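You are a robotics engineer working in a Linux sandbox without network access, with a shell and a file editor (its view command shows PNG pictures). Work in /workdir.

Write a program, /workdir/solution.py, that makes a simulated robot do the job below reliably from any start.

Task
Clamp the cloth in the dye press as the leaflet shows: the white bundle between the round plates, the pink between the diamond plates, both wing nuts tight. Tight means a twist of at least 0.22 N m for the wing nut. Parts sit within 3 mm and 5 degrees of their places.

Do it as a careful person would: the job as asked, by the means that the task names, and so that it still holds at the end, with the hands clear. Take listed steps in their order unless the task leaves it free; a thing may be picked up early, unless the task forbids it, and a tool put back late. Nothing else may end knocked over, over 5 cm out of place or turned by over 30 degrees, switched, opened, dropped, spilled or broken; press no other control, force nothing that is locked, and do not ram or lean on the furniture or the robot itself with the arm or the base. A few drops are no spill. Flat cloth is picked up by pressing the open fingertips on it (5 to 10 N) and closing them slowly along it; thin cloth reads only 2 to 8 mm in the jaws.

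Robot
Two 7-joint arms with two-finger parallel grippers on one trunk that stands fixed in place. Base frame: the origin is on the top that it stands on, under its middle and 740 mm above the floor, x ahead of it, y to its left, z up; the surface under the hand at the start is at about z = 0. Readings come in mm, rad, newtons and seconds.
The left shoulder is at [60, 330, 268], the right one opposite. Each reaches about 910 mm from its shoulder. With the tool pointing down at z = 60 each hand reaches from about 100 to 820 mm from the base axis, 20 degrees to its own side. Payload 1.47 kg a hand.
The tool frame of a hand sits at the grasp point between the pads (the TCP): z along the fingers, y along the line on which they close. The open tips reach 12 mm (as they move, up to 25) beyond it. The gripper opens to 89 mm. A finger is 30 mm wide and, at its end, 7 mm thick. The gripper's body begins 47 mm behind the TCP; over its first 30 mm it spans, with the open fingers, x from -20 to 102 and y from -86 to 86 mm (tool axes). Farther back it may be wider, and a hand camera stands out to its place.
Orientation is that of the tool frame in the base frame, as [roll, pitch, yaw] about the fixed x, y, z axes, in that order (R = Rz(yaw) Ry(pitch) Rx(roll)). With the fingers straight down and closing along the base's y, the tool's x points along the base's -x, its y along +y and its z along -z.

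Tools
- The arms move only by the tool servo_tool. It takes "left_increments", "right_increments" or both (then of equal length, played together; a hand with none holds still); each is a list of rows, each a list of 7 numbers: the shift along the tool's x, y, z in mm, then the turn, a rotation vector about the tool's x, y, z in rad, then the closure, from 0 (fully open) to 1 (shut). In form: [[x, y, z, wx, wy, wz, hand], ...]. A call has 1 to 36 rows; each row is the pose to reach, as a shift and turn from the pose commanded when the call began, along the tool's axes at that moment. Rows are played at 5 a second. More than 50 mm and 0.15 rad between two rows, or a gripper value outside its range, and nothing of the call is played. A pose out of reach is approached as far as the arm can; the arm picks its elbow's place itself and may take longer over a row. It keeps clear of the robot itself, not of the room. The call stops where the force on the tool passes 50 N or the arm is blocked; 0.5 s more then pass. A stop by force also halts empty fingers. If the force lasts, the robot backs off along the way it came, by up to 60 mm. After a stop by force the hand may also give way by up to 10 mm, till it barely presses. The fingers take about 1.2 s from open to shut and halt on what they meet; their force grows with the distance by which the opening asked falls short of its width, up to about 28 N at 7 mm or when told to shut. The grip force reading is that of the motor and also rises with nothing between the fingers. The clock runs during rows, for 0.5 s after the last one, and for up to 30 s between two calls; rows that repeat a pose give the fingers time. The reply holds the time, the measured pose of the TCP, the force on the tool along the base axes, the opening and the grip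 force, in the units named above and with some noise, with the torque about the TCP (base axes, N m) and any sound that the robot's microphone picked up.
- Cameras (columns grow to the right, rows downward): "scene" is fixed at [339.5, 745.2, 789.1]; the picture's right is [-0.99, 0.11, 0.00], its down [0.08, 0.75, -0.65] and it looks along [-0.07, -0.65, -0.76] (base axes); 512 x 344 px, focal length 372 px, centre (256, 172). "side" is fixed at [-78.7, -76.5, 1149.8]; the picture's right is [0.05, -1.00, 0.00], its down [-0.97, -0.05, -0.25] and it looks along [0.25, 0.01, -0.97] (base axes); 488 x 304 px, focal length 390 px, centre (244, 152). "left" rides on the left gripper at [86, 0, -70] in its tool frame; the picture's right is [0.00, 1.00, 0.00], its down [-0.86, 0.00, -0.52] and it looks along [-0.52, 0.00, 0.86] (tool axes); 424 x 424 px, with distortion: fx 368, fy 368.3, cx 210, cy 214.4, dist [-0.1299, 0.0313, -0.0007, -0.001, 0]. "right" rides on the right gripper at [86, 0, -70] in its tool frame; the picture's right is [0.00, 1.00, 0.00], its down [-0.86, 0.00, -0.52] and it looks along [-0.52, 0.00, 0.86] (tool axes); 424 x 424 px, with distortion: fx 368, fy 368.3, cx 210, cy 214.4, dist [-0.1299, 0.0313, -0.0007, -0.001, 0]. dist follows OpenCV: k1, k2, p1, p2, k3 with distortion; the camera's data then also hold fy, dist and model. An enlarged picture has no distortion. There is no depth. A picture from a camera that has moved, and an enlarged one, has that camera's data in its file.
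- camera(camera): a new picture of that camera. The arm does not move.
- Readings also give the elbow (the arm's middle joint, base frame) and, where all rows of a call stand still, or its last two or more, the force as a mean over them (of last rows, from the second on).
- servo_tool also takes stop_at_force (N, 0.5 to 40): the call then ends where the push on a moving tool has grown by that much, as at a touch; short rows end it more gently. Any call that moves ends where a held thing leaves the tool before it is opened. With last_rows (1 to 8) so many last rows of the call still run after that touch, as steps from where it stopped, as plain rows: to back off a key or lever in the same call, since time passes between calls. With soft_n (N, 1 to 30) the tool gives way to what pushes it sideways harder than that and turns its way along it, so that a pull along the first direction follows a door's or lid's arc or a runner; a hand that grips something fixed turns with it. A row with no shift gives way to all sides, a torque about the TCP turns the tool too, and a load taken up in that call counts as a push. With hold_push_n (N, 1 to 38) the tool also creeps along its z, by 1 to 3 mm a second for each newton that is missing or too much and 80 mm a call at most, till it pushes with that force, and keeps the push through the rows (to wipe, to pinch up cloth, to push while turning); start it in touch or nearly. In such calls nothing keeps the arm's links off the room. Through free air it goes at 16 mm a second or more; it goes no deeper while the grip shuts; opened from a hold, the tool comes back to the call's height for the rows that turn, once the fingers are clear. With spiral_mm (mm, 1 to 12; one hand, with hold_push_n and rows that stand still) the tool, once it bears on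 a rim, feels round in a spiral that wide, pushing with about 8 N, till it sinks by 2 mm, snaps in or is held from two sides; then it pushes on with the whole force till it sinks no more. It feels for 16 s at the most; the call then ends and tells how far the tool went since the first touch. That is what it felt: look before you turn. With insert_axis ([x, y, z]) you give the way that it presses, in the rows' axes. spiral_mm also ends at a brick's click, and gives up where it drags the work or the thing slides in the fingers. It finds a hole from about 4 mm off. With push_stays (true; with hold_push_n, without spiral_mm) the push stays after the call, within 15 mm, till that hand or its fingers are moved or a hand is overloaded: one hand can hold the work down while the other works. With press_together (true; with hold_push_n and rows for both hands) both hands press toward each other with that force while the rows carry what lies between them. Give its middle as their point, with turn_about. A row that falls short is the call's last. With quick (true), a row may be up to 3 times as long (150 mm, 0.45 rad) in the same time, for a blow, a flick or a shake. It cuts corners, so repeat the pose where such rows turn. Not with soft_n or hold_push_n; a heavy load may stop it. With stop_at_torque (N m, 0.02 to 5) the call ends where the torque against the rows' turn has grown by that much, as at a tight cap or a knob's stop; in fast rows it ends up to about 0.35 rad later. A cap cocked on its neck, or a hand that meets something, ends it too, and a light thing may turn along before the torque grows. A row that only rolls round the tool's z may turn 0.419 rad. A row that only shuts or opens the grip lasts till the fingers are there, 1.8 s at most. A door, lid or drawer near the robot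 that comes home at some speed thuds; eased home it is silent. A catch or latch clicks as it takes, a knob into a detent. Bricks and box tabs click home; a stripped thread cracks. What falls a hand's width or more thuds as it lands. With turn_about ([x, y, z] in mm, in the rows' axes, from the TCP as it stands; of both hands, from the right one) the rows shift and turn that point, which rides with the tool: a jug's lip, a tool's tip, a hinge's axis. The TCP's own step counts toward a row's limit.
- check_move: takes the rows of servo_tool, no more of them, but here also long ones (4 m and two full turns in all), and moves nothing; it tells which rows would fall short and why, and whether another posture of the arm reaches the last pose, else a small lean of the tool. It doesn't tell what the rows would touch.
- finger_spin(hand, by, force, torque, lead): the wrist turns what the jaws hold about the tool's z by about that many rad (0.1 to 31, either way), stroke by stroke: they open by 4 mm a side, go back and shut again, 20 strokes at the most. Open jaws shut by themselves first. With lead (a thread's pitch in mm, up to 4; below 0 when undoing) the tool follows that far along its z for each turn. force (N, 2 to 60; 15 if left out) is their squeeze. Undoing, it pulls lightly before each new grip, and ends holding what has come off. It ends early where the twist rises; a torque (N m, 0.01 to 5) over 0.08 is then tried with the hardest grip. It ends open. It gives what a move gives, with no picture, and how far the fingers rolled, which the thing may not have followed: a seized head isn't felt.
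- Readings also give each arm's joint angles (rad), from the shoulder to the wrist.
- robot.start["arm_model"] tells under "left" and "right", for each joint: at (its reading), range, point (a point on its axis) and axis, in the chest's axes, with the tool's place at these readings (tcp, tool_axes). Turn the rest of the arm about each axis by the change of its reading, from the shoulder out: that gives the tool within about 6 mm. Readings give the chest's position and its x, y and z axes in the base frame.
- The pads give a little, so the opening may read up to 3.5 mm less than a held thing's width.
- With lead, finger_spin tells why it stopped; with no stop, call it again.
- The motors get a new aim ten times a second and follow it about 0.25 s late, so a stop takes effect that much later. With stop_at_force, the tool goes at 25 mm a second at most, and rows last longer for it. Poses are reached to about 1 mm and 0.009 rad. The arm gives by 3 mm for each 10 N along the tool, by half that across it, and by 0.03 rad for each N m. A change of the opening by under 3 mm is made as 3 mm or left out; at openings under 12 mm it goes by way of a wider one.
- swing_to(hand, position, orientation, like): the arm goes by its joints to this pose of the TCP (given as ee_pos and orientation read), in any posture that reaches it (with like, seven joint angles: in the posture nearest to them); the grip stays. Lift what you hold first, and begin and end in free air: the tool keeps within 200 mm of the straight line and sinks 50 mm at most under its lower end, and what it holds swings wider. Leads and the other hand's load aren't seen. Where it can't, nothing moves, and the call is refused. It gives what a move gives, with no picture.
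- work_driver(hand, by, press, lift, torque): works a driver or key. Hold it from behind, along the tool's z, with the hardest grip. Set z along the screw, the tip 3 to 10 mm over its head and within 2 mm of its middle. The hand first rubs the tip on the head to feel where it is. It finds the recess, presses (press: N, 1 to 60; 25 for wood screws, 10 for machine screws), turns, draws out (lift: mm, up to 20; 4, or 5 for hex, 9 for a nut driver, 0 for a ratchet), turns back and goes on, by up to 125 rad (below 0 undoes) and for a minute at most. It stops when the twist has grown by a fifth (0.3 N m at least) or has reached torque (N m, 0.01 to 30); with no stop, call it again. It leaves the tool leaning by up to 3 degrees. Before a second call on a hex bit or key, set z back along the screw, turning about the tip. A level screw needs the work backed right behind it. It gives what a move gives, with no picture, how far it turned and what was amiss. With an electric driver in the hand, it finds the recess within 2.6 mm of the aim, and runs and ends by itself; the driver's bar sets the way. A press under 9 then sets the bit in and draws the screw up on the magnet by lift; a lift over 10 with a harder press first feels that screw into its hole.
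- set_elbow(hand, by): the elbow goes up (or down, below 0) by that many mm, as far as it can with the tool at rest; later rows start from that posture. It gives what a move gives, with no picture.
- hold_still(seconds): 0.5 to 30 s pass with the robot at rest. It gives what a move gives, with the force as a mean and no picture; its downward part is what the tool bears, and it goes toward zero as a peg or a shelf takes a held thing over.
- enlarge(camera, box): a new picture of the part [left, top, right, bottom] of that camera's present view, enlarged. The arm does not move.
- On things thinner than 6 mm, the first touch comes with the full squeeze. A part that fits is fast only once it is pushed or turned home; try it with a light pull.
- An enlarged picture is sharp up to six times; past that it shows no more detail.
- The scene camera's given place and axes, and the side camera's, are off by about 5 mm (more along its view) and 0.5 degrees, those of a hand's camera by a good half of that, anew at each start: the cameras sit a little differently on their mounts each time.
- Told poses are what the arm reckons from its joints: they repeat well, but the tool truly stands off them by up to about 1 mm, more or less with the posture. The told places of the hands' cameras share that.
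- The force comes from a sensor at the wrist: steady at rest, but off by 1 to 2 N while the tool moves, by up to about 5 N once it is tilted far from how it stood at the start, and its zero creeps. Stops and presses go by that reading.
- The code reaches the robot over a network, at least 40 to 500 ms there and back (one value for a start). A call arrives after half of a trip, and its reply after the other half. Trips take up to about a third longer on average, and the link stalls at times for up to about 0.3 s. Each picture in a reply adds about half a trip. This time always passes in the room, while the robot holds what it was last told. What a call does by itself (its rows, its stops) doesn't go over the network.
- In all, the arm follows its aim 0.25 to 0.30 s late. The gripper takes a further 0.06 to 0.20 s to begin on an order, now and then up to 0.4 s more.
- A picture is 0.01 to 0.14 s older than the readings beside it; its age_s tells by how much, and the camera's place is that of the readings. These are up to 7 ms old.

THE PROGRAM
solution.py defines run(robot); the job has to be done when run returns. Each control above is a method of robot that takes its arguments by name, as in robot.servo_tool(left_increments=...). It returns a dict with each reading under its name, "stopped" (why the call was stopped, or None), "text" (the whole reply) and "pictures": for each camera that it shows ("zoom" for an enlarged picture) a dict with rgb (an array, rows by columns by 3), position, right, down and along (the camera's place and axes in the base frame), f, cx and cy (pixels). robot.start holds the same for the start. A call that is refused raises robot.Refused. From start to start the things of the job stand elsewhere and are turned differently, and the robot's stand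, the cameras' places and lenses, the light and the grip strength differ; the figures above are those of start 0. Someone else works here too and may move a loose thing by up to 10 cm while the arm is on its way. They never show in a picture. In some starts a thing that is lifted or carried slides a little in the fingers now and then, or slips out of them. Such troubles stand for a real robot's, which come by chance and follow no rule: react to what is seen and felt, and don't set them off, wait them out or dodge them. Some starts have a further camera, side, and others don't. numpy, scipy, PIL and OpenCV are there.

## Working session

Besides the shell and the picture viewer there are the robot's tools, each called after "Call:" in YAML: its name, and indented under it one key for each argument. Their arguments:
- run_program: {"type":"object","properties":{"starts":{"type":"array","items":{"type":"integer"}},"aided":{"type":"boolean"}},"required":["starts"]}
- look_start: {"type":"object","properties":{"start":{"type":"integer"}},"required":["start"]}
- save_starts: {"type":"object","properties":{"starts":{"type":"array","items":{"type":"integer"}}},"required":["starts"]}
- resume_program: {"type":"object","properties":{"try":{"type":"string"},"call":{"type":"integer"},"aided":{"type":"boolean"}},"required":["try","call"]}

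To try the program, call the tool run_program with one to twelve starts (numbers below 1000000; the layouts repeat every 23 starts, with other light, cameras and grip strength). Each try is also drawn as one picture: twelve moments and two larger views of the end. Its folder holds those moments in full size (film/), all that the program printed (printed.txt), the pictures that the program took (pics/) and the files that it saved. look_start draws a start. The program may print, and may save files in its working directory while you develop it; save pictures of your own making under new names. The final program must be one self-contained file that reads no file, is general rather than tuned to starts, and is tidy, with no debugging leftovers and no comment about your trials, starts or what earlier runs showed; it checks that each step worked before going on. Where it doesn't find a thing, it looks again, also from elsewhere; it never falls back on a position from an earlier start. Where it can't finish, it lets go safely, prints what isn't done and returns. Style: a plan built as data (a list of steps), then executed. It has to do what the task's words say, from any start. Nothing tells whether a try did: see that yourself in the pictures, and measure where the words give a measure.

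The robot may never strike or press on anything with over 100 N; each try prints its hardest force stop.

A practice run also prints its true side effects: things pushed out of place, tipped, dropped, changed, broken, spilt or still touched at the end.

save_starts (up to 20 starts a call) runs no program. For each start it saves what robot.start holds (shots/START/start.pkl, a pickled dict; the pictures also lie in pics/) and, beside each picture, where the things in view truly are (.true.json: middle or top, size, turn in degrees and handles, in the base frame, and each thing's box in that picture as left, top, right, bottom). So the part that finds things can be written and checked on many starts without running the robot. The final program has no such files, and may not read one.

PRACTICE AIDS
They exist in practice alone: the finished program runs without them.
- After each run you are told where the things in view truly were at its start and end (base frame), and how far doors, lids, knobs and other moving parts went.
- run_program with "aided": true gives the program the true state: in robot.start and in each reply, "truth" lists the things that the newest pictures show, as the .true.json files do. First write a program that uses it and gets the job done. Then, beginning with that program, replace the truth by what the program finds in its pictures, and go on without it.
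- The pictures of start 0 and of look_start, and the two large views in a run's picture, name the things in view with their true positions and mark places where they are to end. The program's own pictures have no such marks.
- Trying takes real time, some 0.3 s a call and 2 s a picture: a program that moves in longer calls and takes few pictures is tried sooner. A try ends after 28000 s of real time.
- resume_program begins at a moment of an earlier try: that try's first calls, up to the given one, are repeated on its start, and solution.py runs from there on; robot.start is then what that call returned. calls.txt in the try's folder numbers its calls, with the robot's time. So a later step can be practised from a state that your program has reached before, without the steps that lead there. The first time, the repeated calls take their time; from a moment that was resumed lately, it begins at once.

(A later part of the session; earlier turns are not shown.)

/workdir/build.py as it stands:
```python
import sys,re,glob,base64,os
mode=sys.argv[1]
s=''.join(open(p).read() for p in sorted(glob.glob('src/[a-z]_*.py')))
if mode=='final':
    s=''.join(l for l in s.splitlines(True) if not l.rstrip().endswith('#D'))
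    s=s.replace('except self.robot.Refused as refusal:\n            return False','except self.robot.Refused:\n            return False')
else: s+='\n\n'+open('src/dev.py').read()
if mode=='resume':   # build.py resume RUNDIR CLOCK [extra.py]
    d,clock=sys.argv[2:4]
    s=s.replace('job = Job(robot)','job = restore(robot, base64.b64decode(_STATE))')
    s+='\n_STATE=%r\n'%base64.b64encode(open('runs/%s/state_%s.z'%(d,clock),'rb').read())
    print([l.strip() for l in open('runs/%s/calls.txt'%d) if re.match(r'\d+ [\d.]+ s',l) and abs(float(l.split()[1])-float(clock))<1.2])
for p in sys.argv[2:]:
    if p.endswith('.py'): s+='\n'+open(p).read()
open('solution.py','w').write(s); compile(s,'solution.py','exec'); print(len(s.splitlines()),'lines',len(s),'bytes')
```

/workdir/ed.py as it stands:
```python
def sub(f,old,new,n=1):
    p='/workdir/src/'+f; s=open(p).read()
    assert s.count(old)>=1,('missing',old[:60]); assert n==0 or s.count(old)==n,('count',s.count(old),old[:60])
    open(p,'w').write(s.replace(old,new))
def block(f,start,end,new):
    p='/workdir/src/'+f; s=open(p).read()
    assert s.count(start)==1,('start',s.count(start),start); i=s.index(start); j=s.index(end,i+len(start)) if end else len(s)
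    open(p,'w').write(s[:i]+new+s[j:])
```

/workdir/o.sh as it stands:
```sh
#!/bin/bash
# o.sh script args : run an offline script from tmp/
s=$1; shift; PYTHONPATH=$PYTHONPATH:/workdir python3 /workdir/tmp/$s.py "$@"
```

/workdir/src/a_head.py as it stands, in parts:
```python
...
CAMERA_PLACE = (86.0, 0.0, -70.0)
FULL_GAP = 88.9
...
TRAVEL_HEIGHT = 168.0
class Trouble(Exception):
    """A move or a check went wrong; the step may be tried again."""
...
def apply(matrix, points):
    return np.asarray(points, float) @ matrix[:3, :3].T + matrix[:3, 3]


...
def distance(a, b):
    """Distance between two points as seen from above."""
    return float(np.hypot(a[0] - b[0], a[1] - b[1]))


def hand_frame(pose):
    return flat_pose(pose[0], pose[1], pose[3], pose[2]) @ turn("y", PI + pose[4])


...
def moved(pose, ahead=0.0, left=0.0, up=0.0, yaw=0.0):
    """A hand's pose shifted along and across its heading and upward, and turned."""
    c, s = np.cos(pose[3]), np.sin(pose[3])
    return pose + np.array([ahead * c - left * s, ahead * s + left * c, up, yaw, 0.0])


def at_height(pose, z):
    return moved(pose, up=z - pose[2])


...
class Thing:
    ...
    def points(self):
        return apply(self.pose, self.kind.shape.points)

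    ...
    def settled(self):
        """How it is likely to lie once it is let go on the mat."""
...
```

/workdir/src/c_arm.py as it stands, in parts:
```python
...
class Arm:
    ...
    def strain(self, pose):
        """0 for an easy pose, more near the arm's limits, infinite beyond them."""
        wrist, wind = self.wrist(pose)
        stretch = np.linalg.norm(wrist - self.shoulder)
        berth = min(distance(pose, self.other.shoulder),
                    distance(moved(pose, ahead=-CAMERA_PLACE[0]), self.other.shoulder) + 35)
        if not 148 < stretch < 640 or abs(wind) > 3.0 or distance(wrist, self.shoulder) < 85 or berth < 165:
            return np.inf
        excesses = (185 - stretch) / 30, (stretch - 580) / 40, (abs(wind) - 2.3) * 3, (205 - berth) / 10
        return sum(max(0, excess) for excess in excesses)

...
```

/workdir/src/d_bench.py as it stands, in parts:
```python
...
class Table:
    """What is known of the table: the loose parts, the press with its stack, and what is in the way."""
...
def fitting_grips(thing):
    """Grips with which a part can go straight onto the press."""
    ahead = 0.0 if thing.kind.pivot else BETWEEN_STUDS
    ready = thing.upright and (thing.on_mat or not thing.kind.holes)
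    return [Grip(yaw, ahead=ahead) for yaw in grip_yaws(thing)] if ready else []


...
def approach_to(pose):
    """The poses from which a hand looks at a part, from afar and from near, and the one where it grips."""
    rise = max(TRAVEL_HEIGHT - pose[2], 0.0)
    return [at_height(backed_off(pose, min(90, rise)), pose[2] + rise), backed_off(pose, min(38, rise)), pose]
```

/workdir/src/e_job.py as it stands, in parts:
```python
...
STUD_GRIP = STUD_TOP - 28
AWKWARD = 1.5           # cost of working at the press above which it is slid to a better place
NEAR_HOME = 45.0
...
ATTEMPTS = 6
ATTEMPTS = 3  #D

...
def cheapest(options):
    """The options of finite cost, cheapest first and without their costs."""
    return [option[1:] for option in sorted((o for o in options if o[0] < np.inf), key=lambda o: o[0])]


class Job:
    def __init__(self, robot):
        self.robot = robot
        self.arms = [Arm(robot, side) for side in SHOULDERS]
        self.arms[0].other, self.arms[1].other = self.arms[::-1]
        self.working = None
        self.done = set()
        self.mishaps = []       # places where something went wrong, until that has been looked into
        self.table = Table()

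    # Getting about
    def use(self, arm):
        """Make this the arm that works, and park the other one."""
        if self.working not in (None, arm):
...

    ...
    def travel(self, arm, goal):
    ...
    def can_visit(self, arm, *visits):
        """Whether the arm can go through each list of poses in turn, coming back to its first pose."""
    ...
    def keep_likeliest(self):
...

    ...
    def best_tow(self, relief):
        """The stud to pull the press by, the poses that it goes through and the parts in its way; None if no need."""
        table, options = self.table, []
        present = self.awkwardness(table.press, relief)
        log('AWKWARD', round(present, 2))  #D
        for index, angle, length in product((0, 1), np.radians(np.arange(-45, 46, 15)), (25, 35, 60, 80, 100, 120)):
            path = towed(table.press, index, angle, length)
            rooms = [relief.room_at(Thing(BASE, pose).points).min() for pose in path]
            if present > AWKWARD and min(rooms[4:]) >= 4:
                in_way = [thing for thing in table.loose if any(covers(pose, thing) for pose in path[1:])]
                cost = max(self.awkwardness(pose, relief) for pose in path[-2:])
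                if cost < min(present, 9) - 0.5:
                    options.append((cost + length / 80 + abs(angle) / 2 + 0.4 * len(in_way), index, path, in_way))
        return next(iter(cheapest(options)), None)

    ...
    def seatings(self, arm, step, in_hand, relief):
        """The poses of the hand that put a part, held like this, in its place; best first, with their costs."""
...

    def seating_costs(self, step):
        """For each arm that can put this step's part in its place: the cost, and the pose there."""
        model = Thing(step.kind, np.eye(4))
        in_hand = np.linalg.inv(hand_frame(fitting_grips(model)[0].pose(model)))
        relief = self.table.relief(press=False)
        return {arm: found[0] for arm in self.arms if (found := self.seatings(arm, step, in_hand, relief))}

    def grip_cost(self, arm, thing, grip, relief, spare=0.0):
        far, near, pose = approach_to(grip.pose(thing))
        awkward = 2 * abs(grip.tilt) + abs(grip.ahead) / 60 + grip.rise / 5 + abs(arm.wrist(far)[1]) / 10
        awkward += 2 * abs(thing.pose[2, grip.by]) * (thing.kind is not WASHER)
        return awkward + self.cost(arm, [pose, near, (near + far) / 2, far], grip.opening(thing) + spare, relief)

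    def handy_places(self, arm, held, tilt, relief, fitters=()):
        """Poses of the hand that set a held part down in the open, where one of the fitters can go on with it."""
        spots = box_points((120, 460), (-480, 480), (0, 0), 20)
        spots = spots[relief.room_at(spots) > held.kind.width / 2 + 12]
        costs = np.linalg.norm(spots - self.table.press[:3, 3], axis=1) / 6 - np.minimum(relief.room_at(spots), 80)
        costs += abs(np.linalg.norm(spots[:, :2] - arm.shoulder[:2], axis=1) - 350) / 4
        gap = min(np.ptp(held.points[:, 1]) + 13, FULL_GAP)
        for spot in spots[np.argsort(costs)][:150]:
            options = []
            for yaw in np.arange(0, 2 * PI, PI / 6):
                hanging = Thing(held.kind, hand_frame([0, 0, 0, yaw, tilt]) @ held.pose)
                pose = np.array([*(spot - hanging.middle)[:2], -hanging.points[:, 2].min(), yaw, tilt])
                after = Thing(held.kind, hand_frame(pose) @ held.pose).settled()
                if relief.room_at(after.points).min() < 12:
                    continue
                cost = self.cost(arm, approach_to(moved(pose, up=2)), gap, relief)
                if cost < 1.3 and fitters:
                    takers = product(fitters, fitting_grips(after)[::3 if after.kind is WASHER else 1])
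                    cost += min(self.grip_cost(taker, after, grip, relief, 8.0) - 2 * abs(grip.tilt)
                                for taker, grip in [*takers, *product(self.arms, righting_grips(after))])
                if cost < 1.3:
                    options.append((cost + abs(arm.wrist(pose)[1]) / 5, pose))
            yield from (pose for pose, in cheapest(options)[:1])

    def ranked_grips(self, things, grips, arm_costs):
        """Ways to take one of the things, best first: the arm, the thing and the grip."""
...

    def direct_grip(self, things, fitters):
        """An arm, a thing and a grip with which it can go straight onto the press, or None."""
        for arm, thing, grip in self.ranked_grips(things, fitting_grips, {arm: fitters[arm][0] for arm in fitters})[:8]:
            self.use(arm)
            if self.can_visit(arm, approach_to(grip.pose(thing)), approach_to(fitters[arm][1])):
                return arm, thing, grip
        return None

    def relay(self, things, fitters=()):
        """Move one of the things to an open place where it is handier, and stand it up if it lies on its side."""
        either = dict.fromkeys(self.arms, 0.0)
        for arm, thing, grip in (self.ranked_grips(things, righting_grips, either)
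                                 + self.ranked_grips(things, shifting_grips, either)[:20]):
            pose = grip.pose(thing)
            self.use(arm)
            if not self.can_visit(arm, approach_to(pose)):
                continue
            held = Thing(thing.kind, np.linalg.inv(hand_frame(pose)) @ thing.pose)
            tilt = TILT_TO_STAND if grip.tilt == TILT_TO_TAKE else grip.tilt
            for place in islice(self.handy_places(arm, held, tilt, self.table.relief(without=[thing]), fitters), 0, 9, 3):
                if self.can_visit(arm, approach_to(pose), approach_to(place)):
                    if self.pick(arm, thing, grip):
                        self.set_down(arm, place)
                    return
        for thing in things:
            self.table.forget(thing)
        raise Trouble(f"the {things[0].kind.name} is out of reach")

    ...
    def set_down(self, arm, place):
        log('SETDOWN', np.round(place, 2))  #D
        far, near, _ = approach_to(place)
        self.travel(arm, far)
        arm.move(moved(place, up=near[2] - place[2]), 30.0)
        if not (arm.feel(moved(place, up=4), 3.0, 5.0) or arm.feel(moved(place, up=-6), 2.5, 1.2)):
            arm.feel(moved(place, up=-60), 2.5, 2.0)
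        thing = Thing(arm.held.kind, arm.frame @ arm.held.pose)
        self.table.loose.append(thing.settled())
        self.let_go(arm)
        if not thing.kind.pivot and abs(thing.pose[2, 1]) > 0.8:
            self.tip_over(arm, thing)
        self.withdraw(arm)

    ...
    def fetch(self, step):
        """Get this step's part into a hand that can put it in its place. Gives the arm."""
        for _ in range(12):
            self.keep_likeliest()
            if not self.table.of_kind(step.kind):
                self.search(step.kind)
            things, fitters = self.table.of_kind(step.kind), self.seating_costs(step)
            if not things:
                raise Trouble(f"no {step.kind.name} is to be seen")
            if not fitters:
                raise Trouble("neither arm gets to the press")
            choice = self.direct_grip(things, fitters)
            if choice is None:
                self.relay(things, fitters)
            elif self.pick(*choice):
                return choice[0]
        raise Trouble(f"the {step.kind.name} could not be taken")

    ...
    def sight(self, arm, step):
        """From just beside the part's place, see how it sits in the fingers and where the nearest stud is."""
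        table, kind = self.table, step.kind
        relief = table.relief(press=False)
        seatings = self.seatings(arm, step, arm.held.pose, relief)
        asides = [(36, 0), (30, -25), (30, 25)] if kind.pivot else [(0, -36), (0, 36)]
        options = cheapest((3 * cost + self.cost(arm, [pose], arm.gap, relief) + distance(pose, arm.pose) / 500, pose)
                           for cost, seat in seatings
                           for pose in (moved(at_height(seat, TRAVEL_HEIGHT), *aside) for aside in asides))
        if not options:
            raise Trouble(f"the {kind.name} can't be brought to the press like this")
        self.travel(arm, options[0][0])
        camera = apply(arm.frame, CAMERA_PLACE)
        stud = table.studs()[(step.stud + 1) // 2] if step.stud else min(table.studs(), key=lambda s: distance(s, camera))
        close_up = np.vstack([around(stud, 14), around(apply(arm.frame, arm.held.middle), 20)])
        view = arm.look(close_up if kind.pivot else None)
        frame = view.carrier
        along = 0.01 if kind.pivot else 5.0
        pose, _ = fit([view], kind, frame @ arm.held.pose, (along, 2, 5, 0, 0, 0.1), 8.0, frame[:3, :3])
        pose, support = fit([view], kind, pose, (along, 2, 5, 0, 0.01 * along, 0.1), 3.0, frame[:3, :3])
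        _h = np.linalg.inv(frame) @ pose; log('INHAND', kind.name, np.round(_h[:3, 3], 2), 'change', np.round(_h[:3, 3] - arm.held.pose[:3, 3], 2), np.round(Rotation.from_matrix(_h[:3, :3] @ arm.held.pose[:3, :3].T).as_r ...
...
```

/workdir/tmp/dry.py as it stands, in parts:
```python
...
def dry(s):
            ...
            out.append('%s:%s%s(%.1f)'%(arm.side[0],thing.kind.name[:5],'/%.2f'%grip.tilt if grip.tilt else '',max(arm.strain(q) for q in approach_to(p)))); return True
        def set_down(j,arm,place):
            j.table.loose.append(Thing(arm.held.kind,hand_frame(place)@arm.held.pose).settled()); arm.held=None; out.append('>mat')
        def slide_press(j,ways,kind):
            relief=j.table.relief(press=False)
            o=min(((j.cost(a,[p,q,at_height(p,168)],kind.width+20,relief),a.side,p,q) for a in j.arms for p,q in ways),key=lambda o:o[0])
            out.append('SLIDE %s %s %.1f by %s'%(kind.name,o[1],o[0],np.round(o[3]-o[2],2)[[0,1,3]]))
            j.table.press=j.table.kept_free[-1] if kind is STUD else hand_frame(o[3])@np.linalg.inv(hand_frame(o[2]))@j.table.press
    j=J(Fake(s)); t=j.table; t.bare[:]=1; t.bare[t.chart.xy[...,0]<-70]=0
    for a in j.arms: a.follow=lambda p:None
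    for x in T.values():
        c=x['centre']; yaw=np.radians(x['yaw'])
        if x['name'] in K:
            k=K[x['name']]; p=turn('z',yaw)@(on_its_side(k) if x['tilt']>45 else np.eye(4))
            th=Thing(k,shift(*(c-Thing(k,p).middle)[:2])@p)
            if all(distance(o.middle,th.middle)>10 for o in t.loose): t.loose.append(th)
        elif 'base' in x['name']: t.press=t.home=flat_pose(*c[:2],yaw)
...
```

```bash
cd /workdir; cat > tmp/e1.py <<'E'
from ed import *
sub('c_arm.py','''        berth = min(distance(pose, self.other.shoulder),
''','''        berth = min(distance(pose, self.other.shoulder), distance(wrist, self.other.shoulder),
''')
block('e_job.py','    def seating_costs','    def grip_cost','''    def seats_by_arm(self, step):
        """For each arm that can put this step's part in its place: the poses for that, with their costs."""
        model = Thing(step.kind, np.eye(4))
        in_hand = np.linalg.inv(hand_frame(fitting_grips(model)[0].pose(model)))
        relief = self.table.relief(press=False)
        return {arm: seats for arm in self.arms if (seats := self.seatings(arm, step, in_hand, relief))}

''')
block('e_job.py','    def direct_grip','    def relay','''    def direct_grip(self, things, fitters):
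        """An arm, a thing and a grip with which it can go straight onto the press, or None.

        An arm that turns out not to get to the press is taken off the fitters.
        """
        for arm, thing, grip in self.ranked_grips(things, fitting_grips, {arm: fitters[arm][0][0] for arm in fitters}):
            if arm in fitters:
                self.use(arm)
                if not any(self.can_visit(arm, approach_to(seat)) for _, seat in fitters[arm]):
                    del fitters[arm]
                elif self.can_visit(arm, approach_to(grip.pose(thing))):
                    return arm, thing, grip
        return None

''')
sub('e_job.py','''self.seating_costs(step)
            if not things:
                raise Trouble(f"no {step.kind.name} is to be seen")
            if not fitters:
                raise Trouble("neither arm gets to the press")
            choice = self.direct_grip(things, fitters)
''','''self.seats_by_arm(step)
            if not things:
                raise Trouble(f"no {step.kind.name} is to be seen")
            choice = self.direct_grip(things, fitters)
            if not fitters:
                raise Trouble("neither arm gets to the press")
''')
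sub('e_job.py','''        for _ in range(12):
            self.keep_likeliest()''','''        self.spots_tried = []
        for _ in range(12):
            self.keep_likeliest()''')
sub('e_job.py','''        self.table = Table()
''','''        self.spots_tried = []   # places where the part that is being fetched has been put down
        self.table = Table()
''')
sub('e_job.py','''        gap = min(np.ptp(held.points[:, 1]) + 13, FULL_GAP)
''','''        costs += sum(80 * (np.linalg.norm(spots - spot, axis=1) < 60) for spot in self.spots_tried)
        gap = min(np.ptp(held.points[:, 1]) + 13, FULL_GAP)
''')
sub('e_job.py','''        self.table.loose.append(thing.settled())
''','''        self.table.loose.append(thing.settled())
        self.spots_tried.append(thing.middle)
''')
block('e_job.py','        options = cheapest((3 * cost + self.cost','        camera = apply(arm.frame, CAMERA_PLACE)','''        options = [(3 * cost + self.cost(arm, [pose], arm.gap, relief) + distance(pose, arm.pose) / 500, pose, seat)
                   for cost, seat in seatings
                   for pose in (moved(at_height(seat, TRAVEL_HEIGHT), *aside) for aside in asides)]
        for pose, seat in cheapest(options):
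            if self.can_visit(arm, [pose, at_height(seat, TRAVEL_HEIGHT), seat]):
                break
        else:
            raise Trouble(f"the {kind.name} can't be brought to the press like this")
        self.travel(arm, pose)
''')
E
PYTHONPATH=. python3 tmp/e1.py; python3 build.py dev; OMP_NUM_THREADS=1 ./o.sh dry | sed 's/>0\.[0-3]//g' | grep 'FAIL\|^18\|^7\|^2 '; grep 'PICK.*clamp' runs/016_start6/log.txt | cut -c1-200; python3 - <<'E'
import cv2,numpy as np
a=cv2.imread('/workdir/runs/016_start6/relief.png').transpose(1,0,2)[::-1,::-1]
b=cv2.imread('/workdir/shots/6/pics/000_scene.png')
cv2.imwrite('/workdir/my/r.png',np.hstack([cv2.resize(a,(840,450),interpolation=0),cv2.resize(b,(670,450))]))
E
```

```text
2032 lines 102218 bytes
2 [11] AWKWARD 0.3 0s l:round l:white l:round/0.80(1.3)>mat l:round l:diamo r:pink  l:diamo/-0.25>mat l:diamo l:clamp r:washe r:washe r:wing /0.95>mat r:wing  r:wing >mat r:wing /0.95>mat r:wing 
6 [11] AWKWARD 0.2 0s l:round l:white r:round(2.1) r:diamo r:pink /-0.45(0.8)>mat r:pink  r:diamo/0.80(1.3)>mat r:diamo FAIL Trouble('the clamp bar is out of reach') [('clamp bar', [-31.0, -160.0, 6.0], -107.0), ('leaflet', [534.0, -2.0, 133.0], -87.0)]
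7 [11] AWKWARD 5.02 TOW 0 [[228. 114. 118.] [219. 250. 118.]] [] SLIDE stud left 0.0 by [  1.74 -24.94   0.  ] AWKWARD 1.36 5s l:round>1.3 l:white>1.3 l:round/-0.45(0.3)>mat r:round r:diamo r:pink /-0.45>mat r:pink  r:diamo>mat r:diamo r:clamp r:washe(0.1) l:washe>mat FAIL Trouble('neither arm gets to the press') [('leaflet', [588.0, 153.0, 133.0], -94.0)]
18 [11] AWKWARD inf TOW 1 [[ 103. -132.  118.] [ 140.   -2.  118.]] ['round plate'] l:round>mat AWKWARD inf TOW 1 [[ 103. -132.  118.] [ 140.   -2.  118.]] [] SLIDE stud left 0.0 by [27.56 96.13  0.  ] AWKWARD 0.78 4s l:round l:white/-0.25(0.3)>mat l:white l:round r:diamo(0.3) r:pink  r:diamo/0.80(0.5)>mat r:diamo r:clamp r:washe>0.8 r:washe r:wing >0.5 l:wing >mat l:wing /0.95>mat l:wing  SLIDE clamp bar right 0.8 by [-17.02 -59.36   0.  ]
PICK right clamp bar [ -33. -160.    6.] Grip(yaw=np.float64(1.274464061614668), tilt=0.0, ahead=np.float64(51.99999999999999), by=1, rise=0.0)
PICK right clamp bar [ 360. -160.    6.] Grip(yaw=np.float64(-2.0954882983246175), tilt=0.0, ahead=-4.0, by=1, rise=0.0)
```

View /workdir/my/r.png

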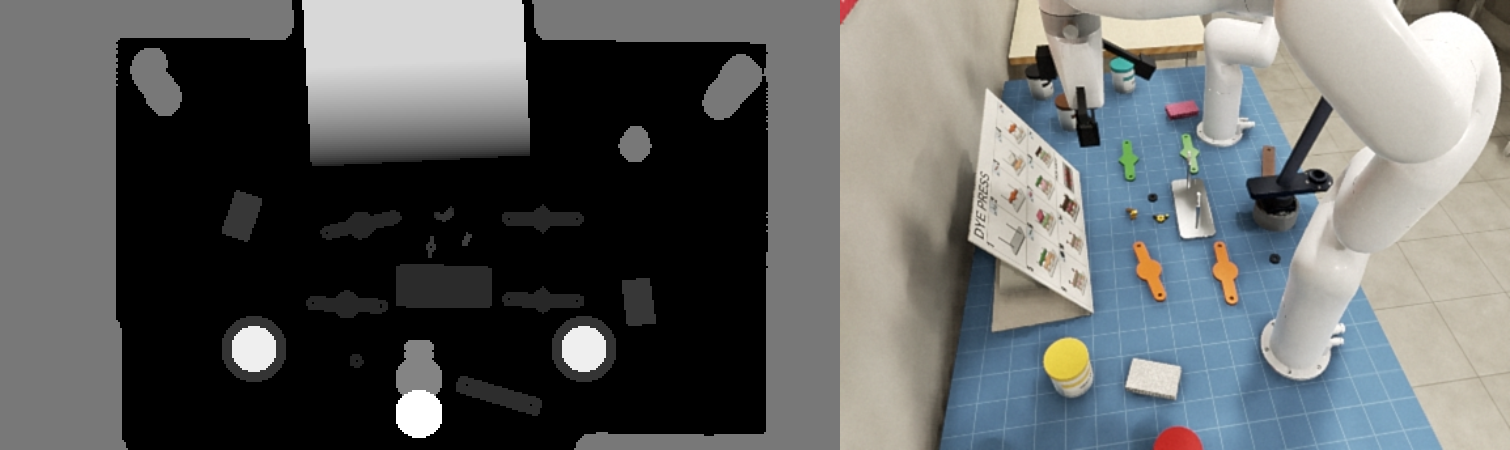

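```bash
cd /workdir; cat > tmp/e1.py <<'E'
from ed import *
sub('e_job.py','AWKWARD = 1.5 ','AWKWARD = 0.95')
sub('e_job.py','cost < min(present, 9) - 0.5','cost < min(present, 9) - 0.25')
sub('e_job.py','cost + length / 80','cost + length / 100')
sub('e_job.py','(25, 35, 60, 80, 100, 120)','(25, 40, 60, 80, 100, 120)')
sub('e_job.py','''                    options.append((cost + length / 100 + abs(angle) / 2 + 0.4 * len(in_way), index, path, in_way))''','''                    cost += length / 100 + 0.6 * (length > NEAR_HOME) + abs(angle) / 2 + 0.4 * len(in_way)
                    options.append((cost, index, path, in_way))''')
E
PYTHONPATH=. python3 tmp/e1.py; python3 build.py dev; sed -i 's/; t.bare\[t.chart.xy\[...,0\]<-70\]=0//' tmp/dry.py; OMP_NUM_THREADS=1 ./o.sh dry | sed 's/>0\.[0-3]//g' | grep 'FAIL\|TOW\|^6 '
```

```text
2033 lines 102275 bytes
0 [11] AWKWARD inf TOW 1 [[115. -33. 118.] [251. -36. 118.]] [] SLIDE stud left 0.0 by [25.   -0.44  0.  ] AWKWARD 0.18 3s l:round l:white l:round/-0.45(0.8)>mat l:round l:diamo r:pink (0.6) r:diamo/-0.45(0.1)>mat r:diamo r:clamp l:washe r:washe r:wing  r:wing >mat r:wing /0.95>mat r:wing 
6 [11] AWKWARD 0.2 0s l:round l:white r:round(2.1) r:diamo r:pink /-0.45(0.8)>mat r:pink  r:diamo/0.80(1.3)>mat r:diamo l:clamp>mat l:clamp l:washe r:washe r:wing  r:wing >mat l:wing /0.95>mat l:wing 
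7 [11] AWKWARD 5.02 TOW 0 [[228. 114. 118.] [219. 250. 118.]] [] SLIDE stud left 0.0 by [  1.74 -24.94   0.  ] AWKWARD 1.36 TOW 0 [[231.  74. 118.] [222. 210. 118.]] ['diamond plate'] r:diamo>mat AWKWARD 1.36 TOW 0 [[231.  74. 118.] [222. 210. 118.]] [] SLIDE stud left 0.0 by [  2.79 -39.9    0.  ] AWKWARD 0.82 15s l:round l:white l:round/-0.45(0.3)>mat l:round l:diamo r:pink /-0.45>mat r:pink  r:diamo>mat r:diamo r:clamp r:washe(0.1) l:washe>0.8 l:wing  l:wing /0.95(1.8)>mat l:wing >0.5 SLIDE clamp bar right 0.0 by [-1.87 26.68  0.  ]
9 [11] AWKWARD inf TOW 0 [[183. -75. 118.] [128.  49. 118.]] [] SLIDE stud left 0.0 by [ 10.17 -22.84   0.  ] AWKWARD 0.08 5s r:round l:white l:round/-0.45(1.0)>mat l:round l:diamo>mat l:diamo r:pink (0.8) r:diamo/0.45(2.1)>mat r:diamo r:clamp r:washe r:washe r:wing  r:wing >mat l:wing /0.95(0.1)>mat l:wing 
10 [11] AWKWARD 1.19 TOW 1 [[ 215. -141.  118.] [  80. -126.  118.]] [] SLIDE stud left 2.0 by [-30.19  26.24   0.  ] AWKWARD 0.71 5s l:round r:white>mat l:white r:round>mat l:round r:diamo(0.8)>1.3 r:pink /-0.25>mat l:pink  r:diamo/-0.45(0.7)>mat l:diamo r:clamp>0.8 r:washe l:washe l:wing  l:wing /0.95>mat l:wing 
18 [11] AWKWARD inf TOW 1 [[ 103. -132.  118.] [ 140.   -2.  118.]] ['round plate'] l:round>mat AWKWARD inf TOW 1 [[ 103. -132.  118.] [ 140.   -2.  118.]] [] SLIDE stud left 0.0 by [27.56 96.13  0.  ] AWKWARD 0.78 4s l:round l:white/-0.25(0.3)>mat l:white l:round r:diamo(0.3) r:pink  r:diamo/0.80(0.5)>mat r:diamo r:clamp r:washe>0.8 r:washe r:wing >0.5 l:wing >mat l:wing /0.95>mat l:wing  SLIDE clamp bar right 0.8 by [-17.02 -59.36   0.  ]
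19 [11] AWKWARD 1.1 TOW 0 [[ 259.  -95.  118.] [ 239. -229.  118.]] [] SLIDE stud left 0.0 by [27.28 29.25  0.  ] AWKWARD 0.7 5s l:round r:white r:round r:diamo(0.5) r:pink  r:diamo/-0.45>mat r:diamo r:clamp/0.25(1.7)>mat r:clamp r:washe r:washe>0.7 r:wing  r:wing >0.4
```

```bash
cd /workdir; cat > tmp/e1.py <<'E'
from ed import *
sub('e_job.py','''                    cost += length / 100 + 0.6 * (length > NEAR_HOME) + abs(angle) / 2 + 0.4 * len(in_way)
                    options.append((cost, index, path, in_way))''','''                    effort = length / 100 + 0.6 * (length > NEAR_HOME) + abs(angle) / 2 + 0.4 * len(in_way)
                    options.append((cost + 2 * (cost > AWKWARD) + effort, index, path, in_way))''')
sub('e_job.py','ATTEMPTS = 3  #D','ATTEMPTS = 4  #D')
E
PYTHONPATH=. python3 tmp/e1.py; python3 build.py dev; OMP_NUM_THREADS=1 ./o.sh dry 7 | cut -c1-300
```

```text
2033 lines 102308 bytes
7 [11] AWKWARD 5.02 TOW 0 [[234.  39. 118.] [224. 175. 118.]] ['diamond plate'] r:diamo>mat AWKWARD 5.02 TOW 0 [[234.  39. 118.] [224. 175. 118.]] [] SLIDE stud left 0.0 by [  6.98 -99.76   0.  ] AWKWARD 0.21 9s l:round>0.1 l:white>0.1 l:round/-0.45(0.3)>mat l:round>0.1 l:diamo>0.1 r:pink /-0.45>mat
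```

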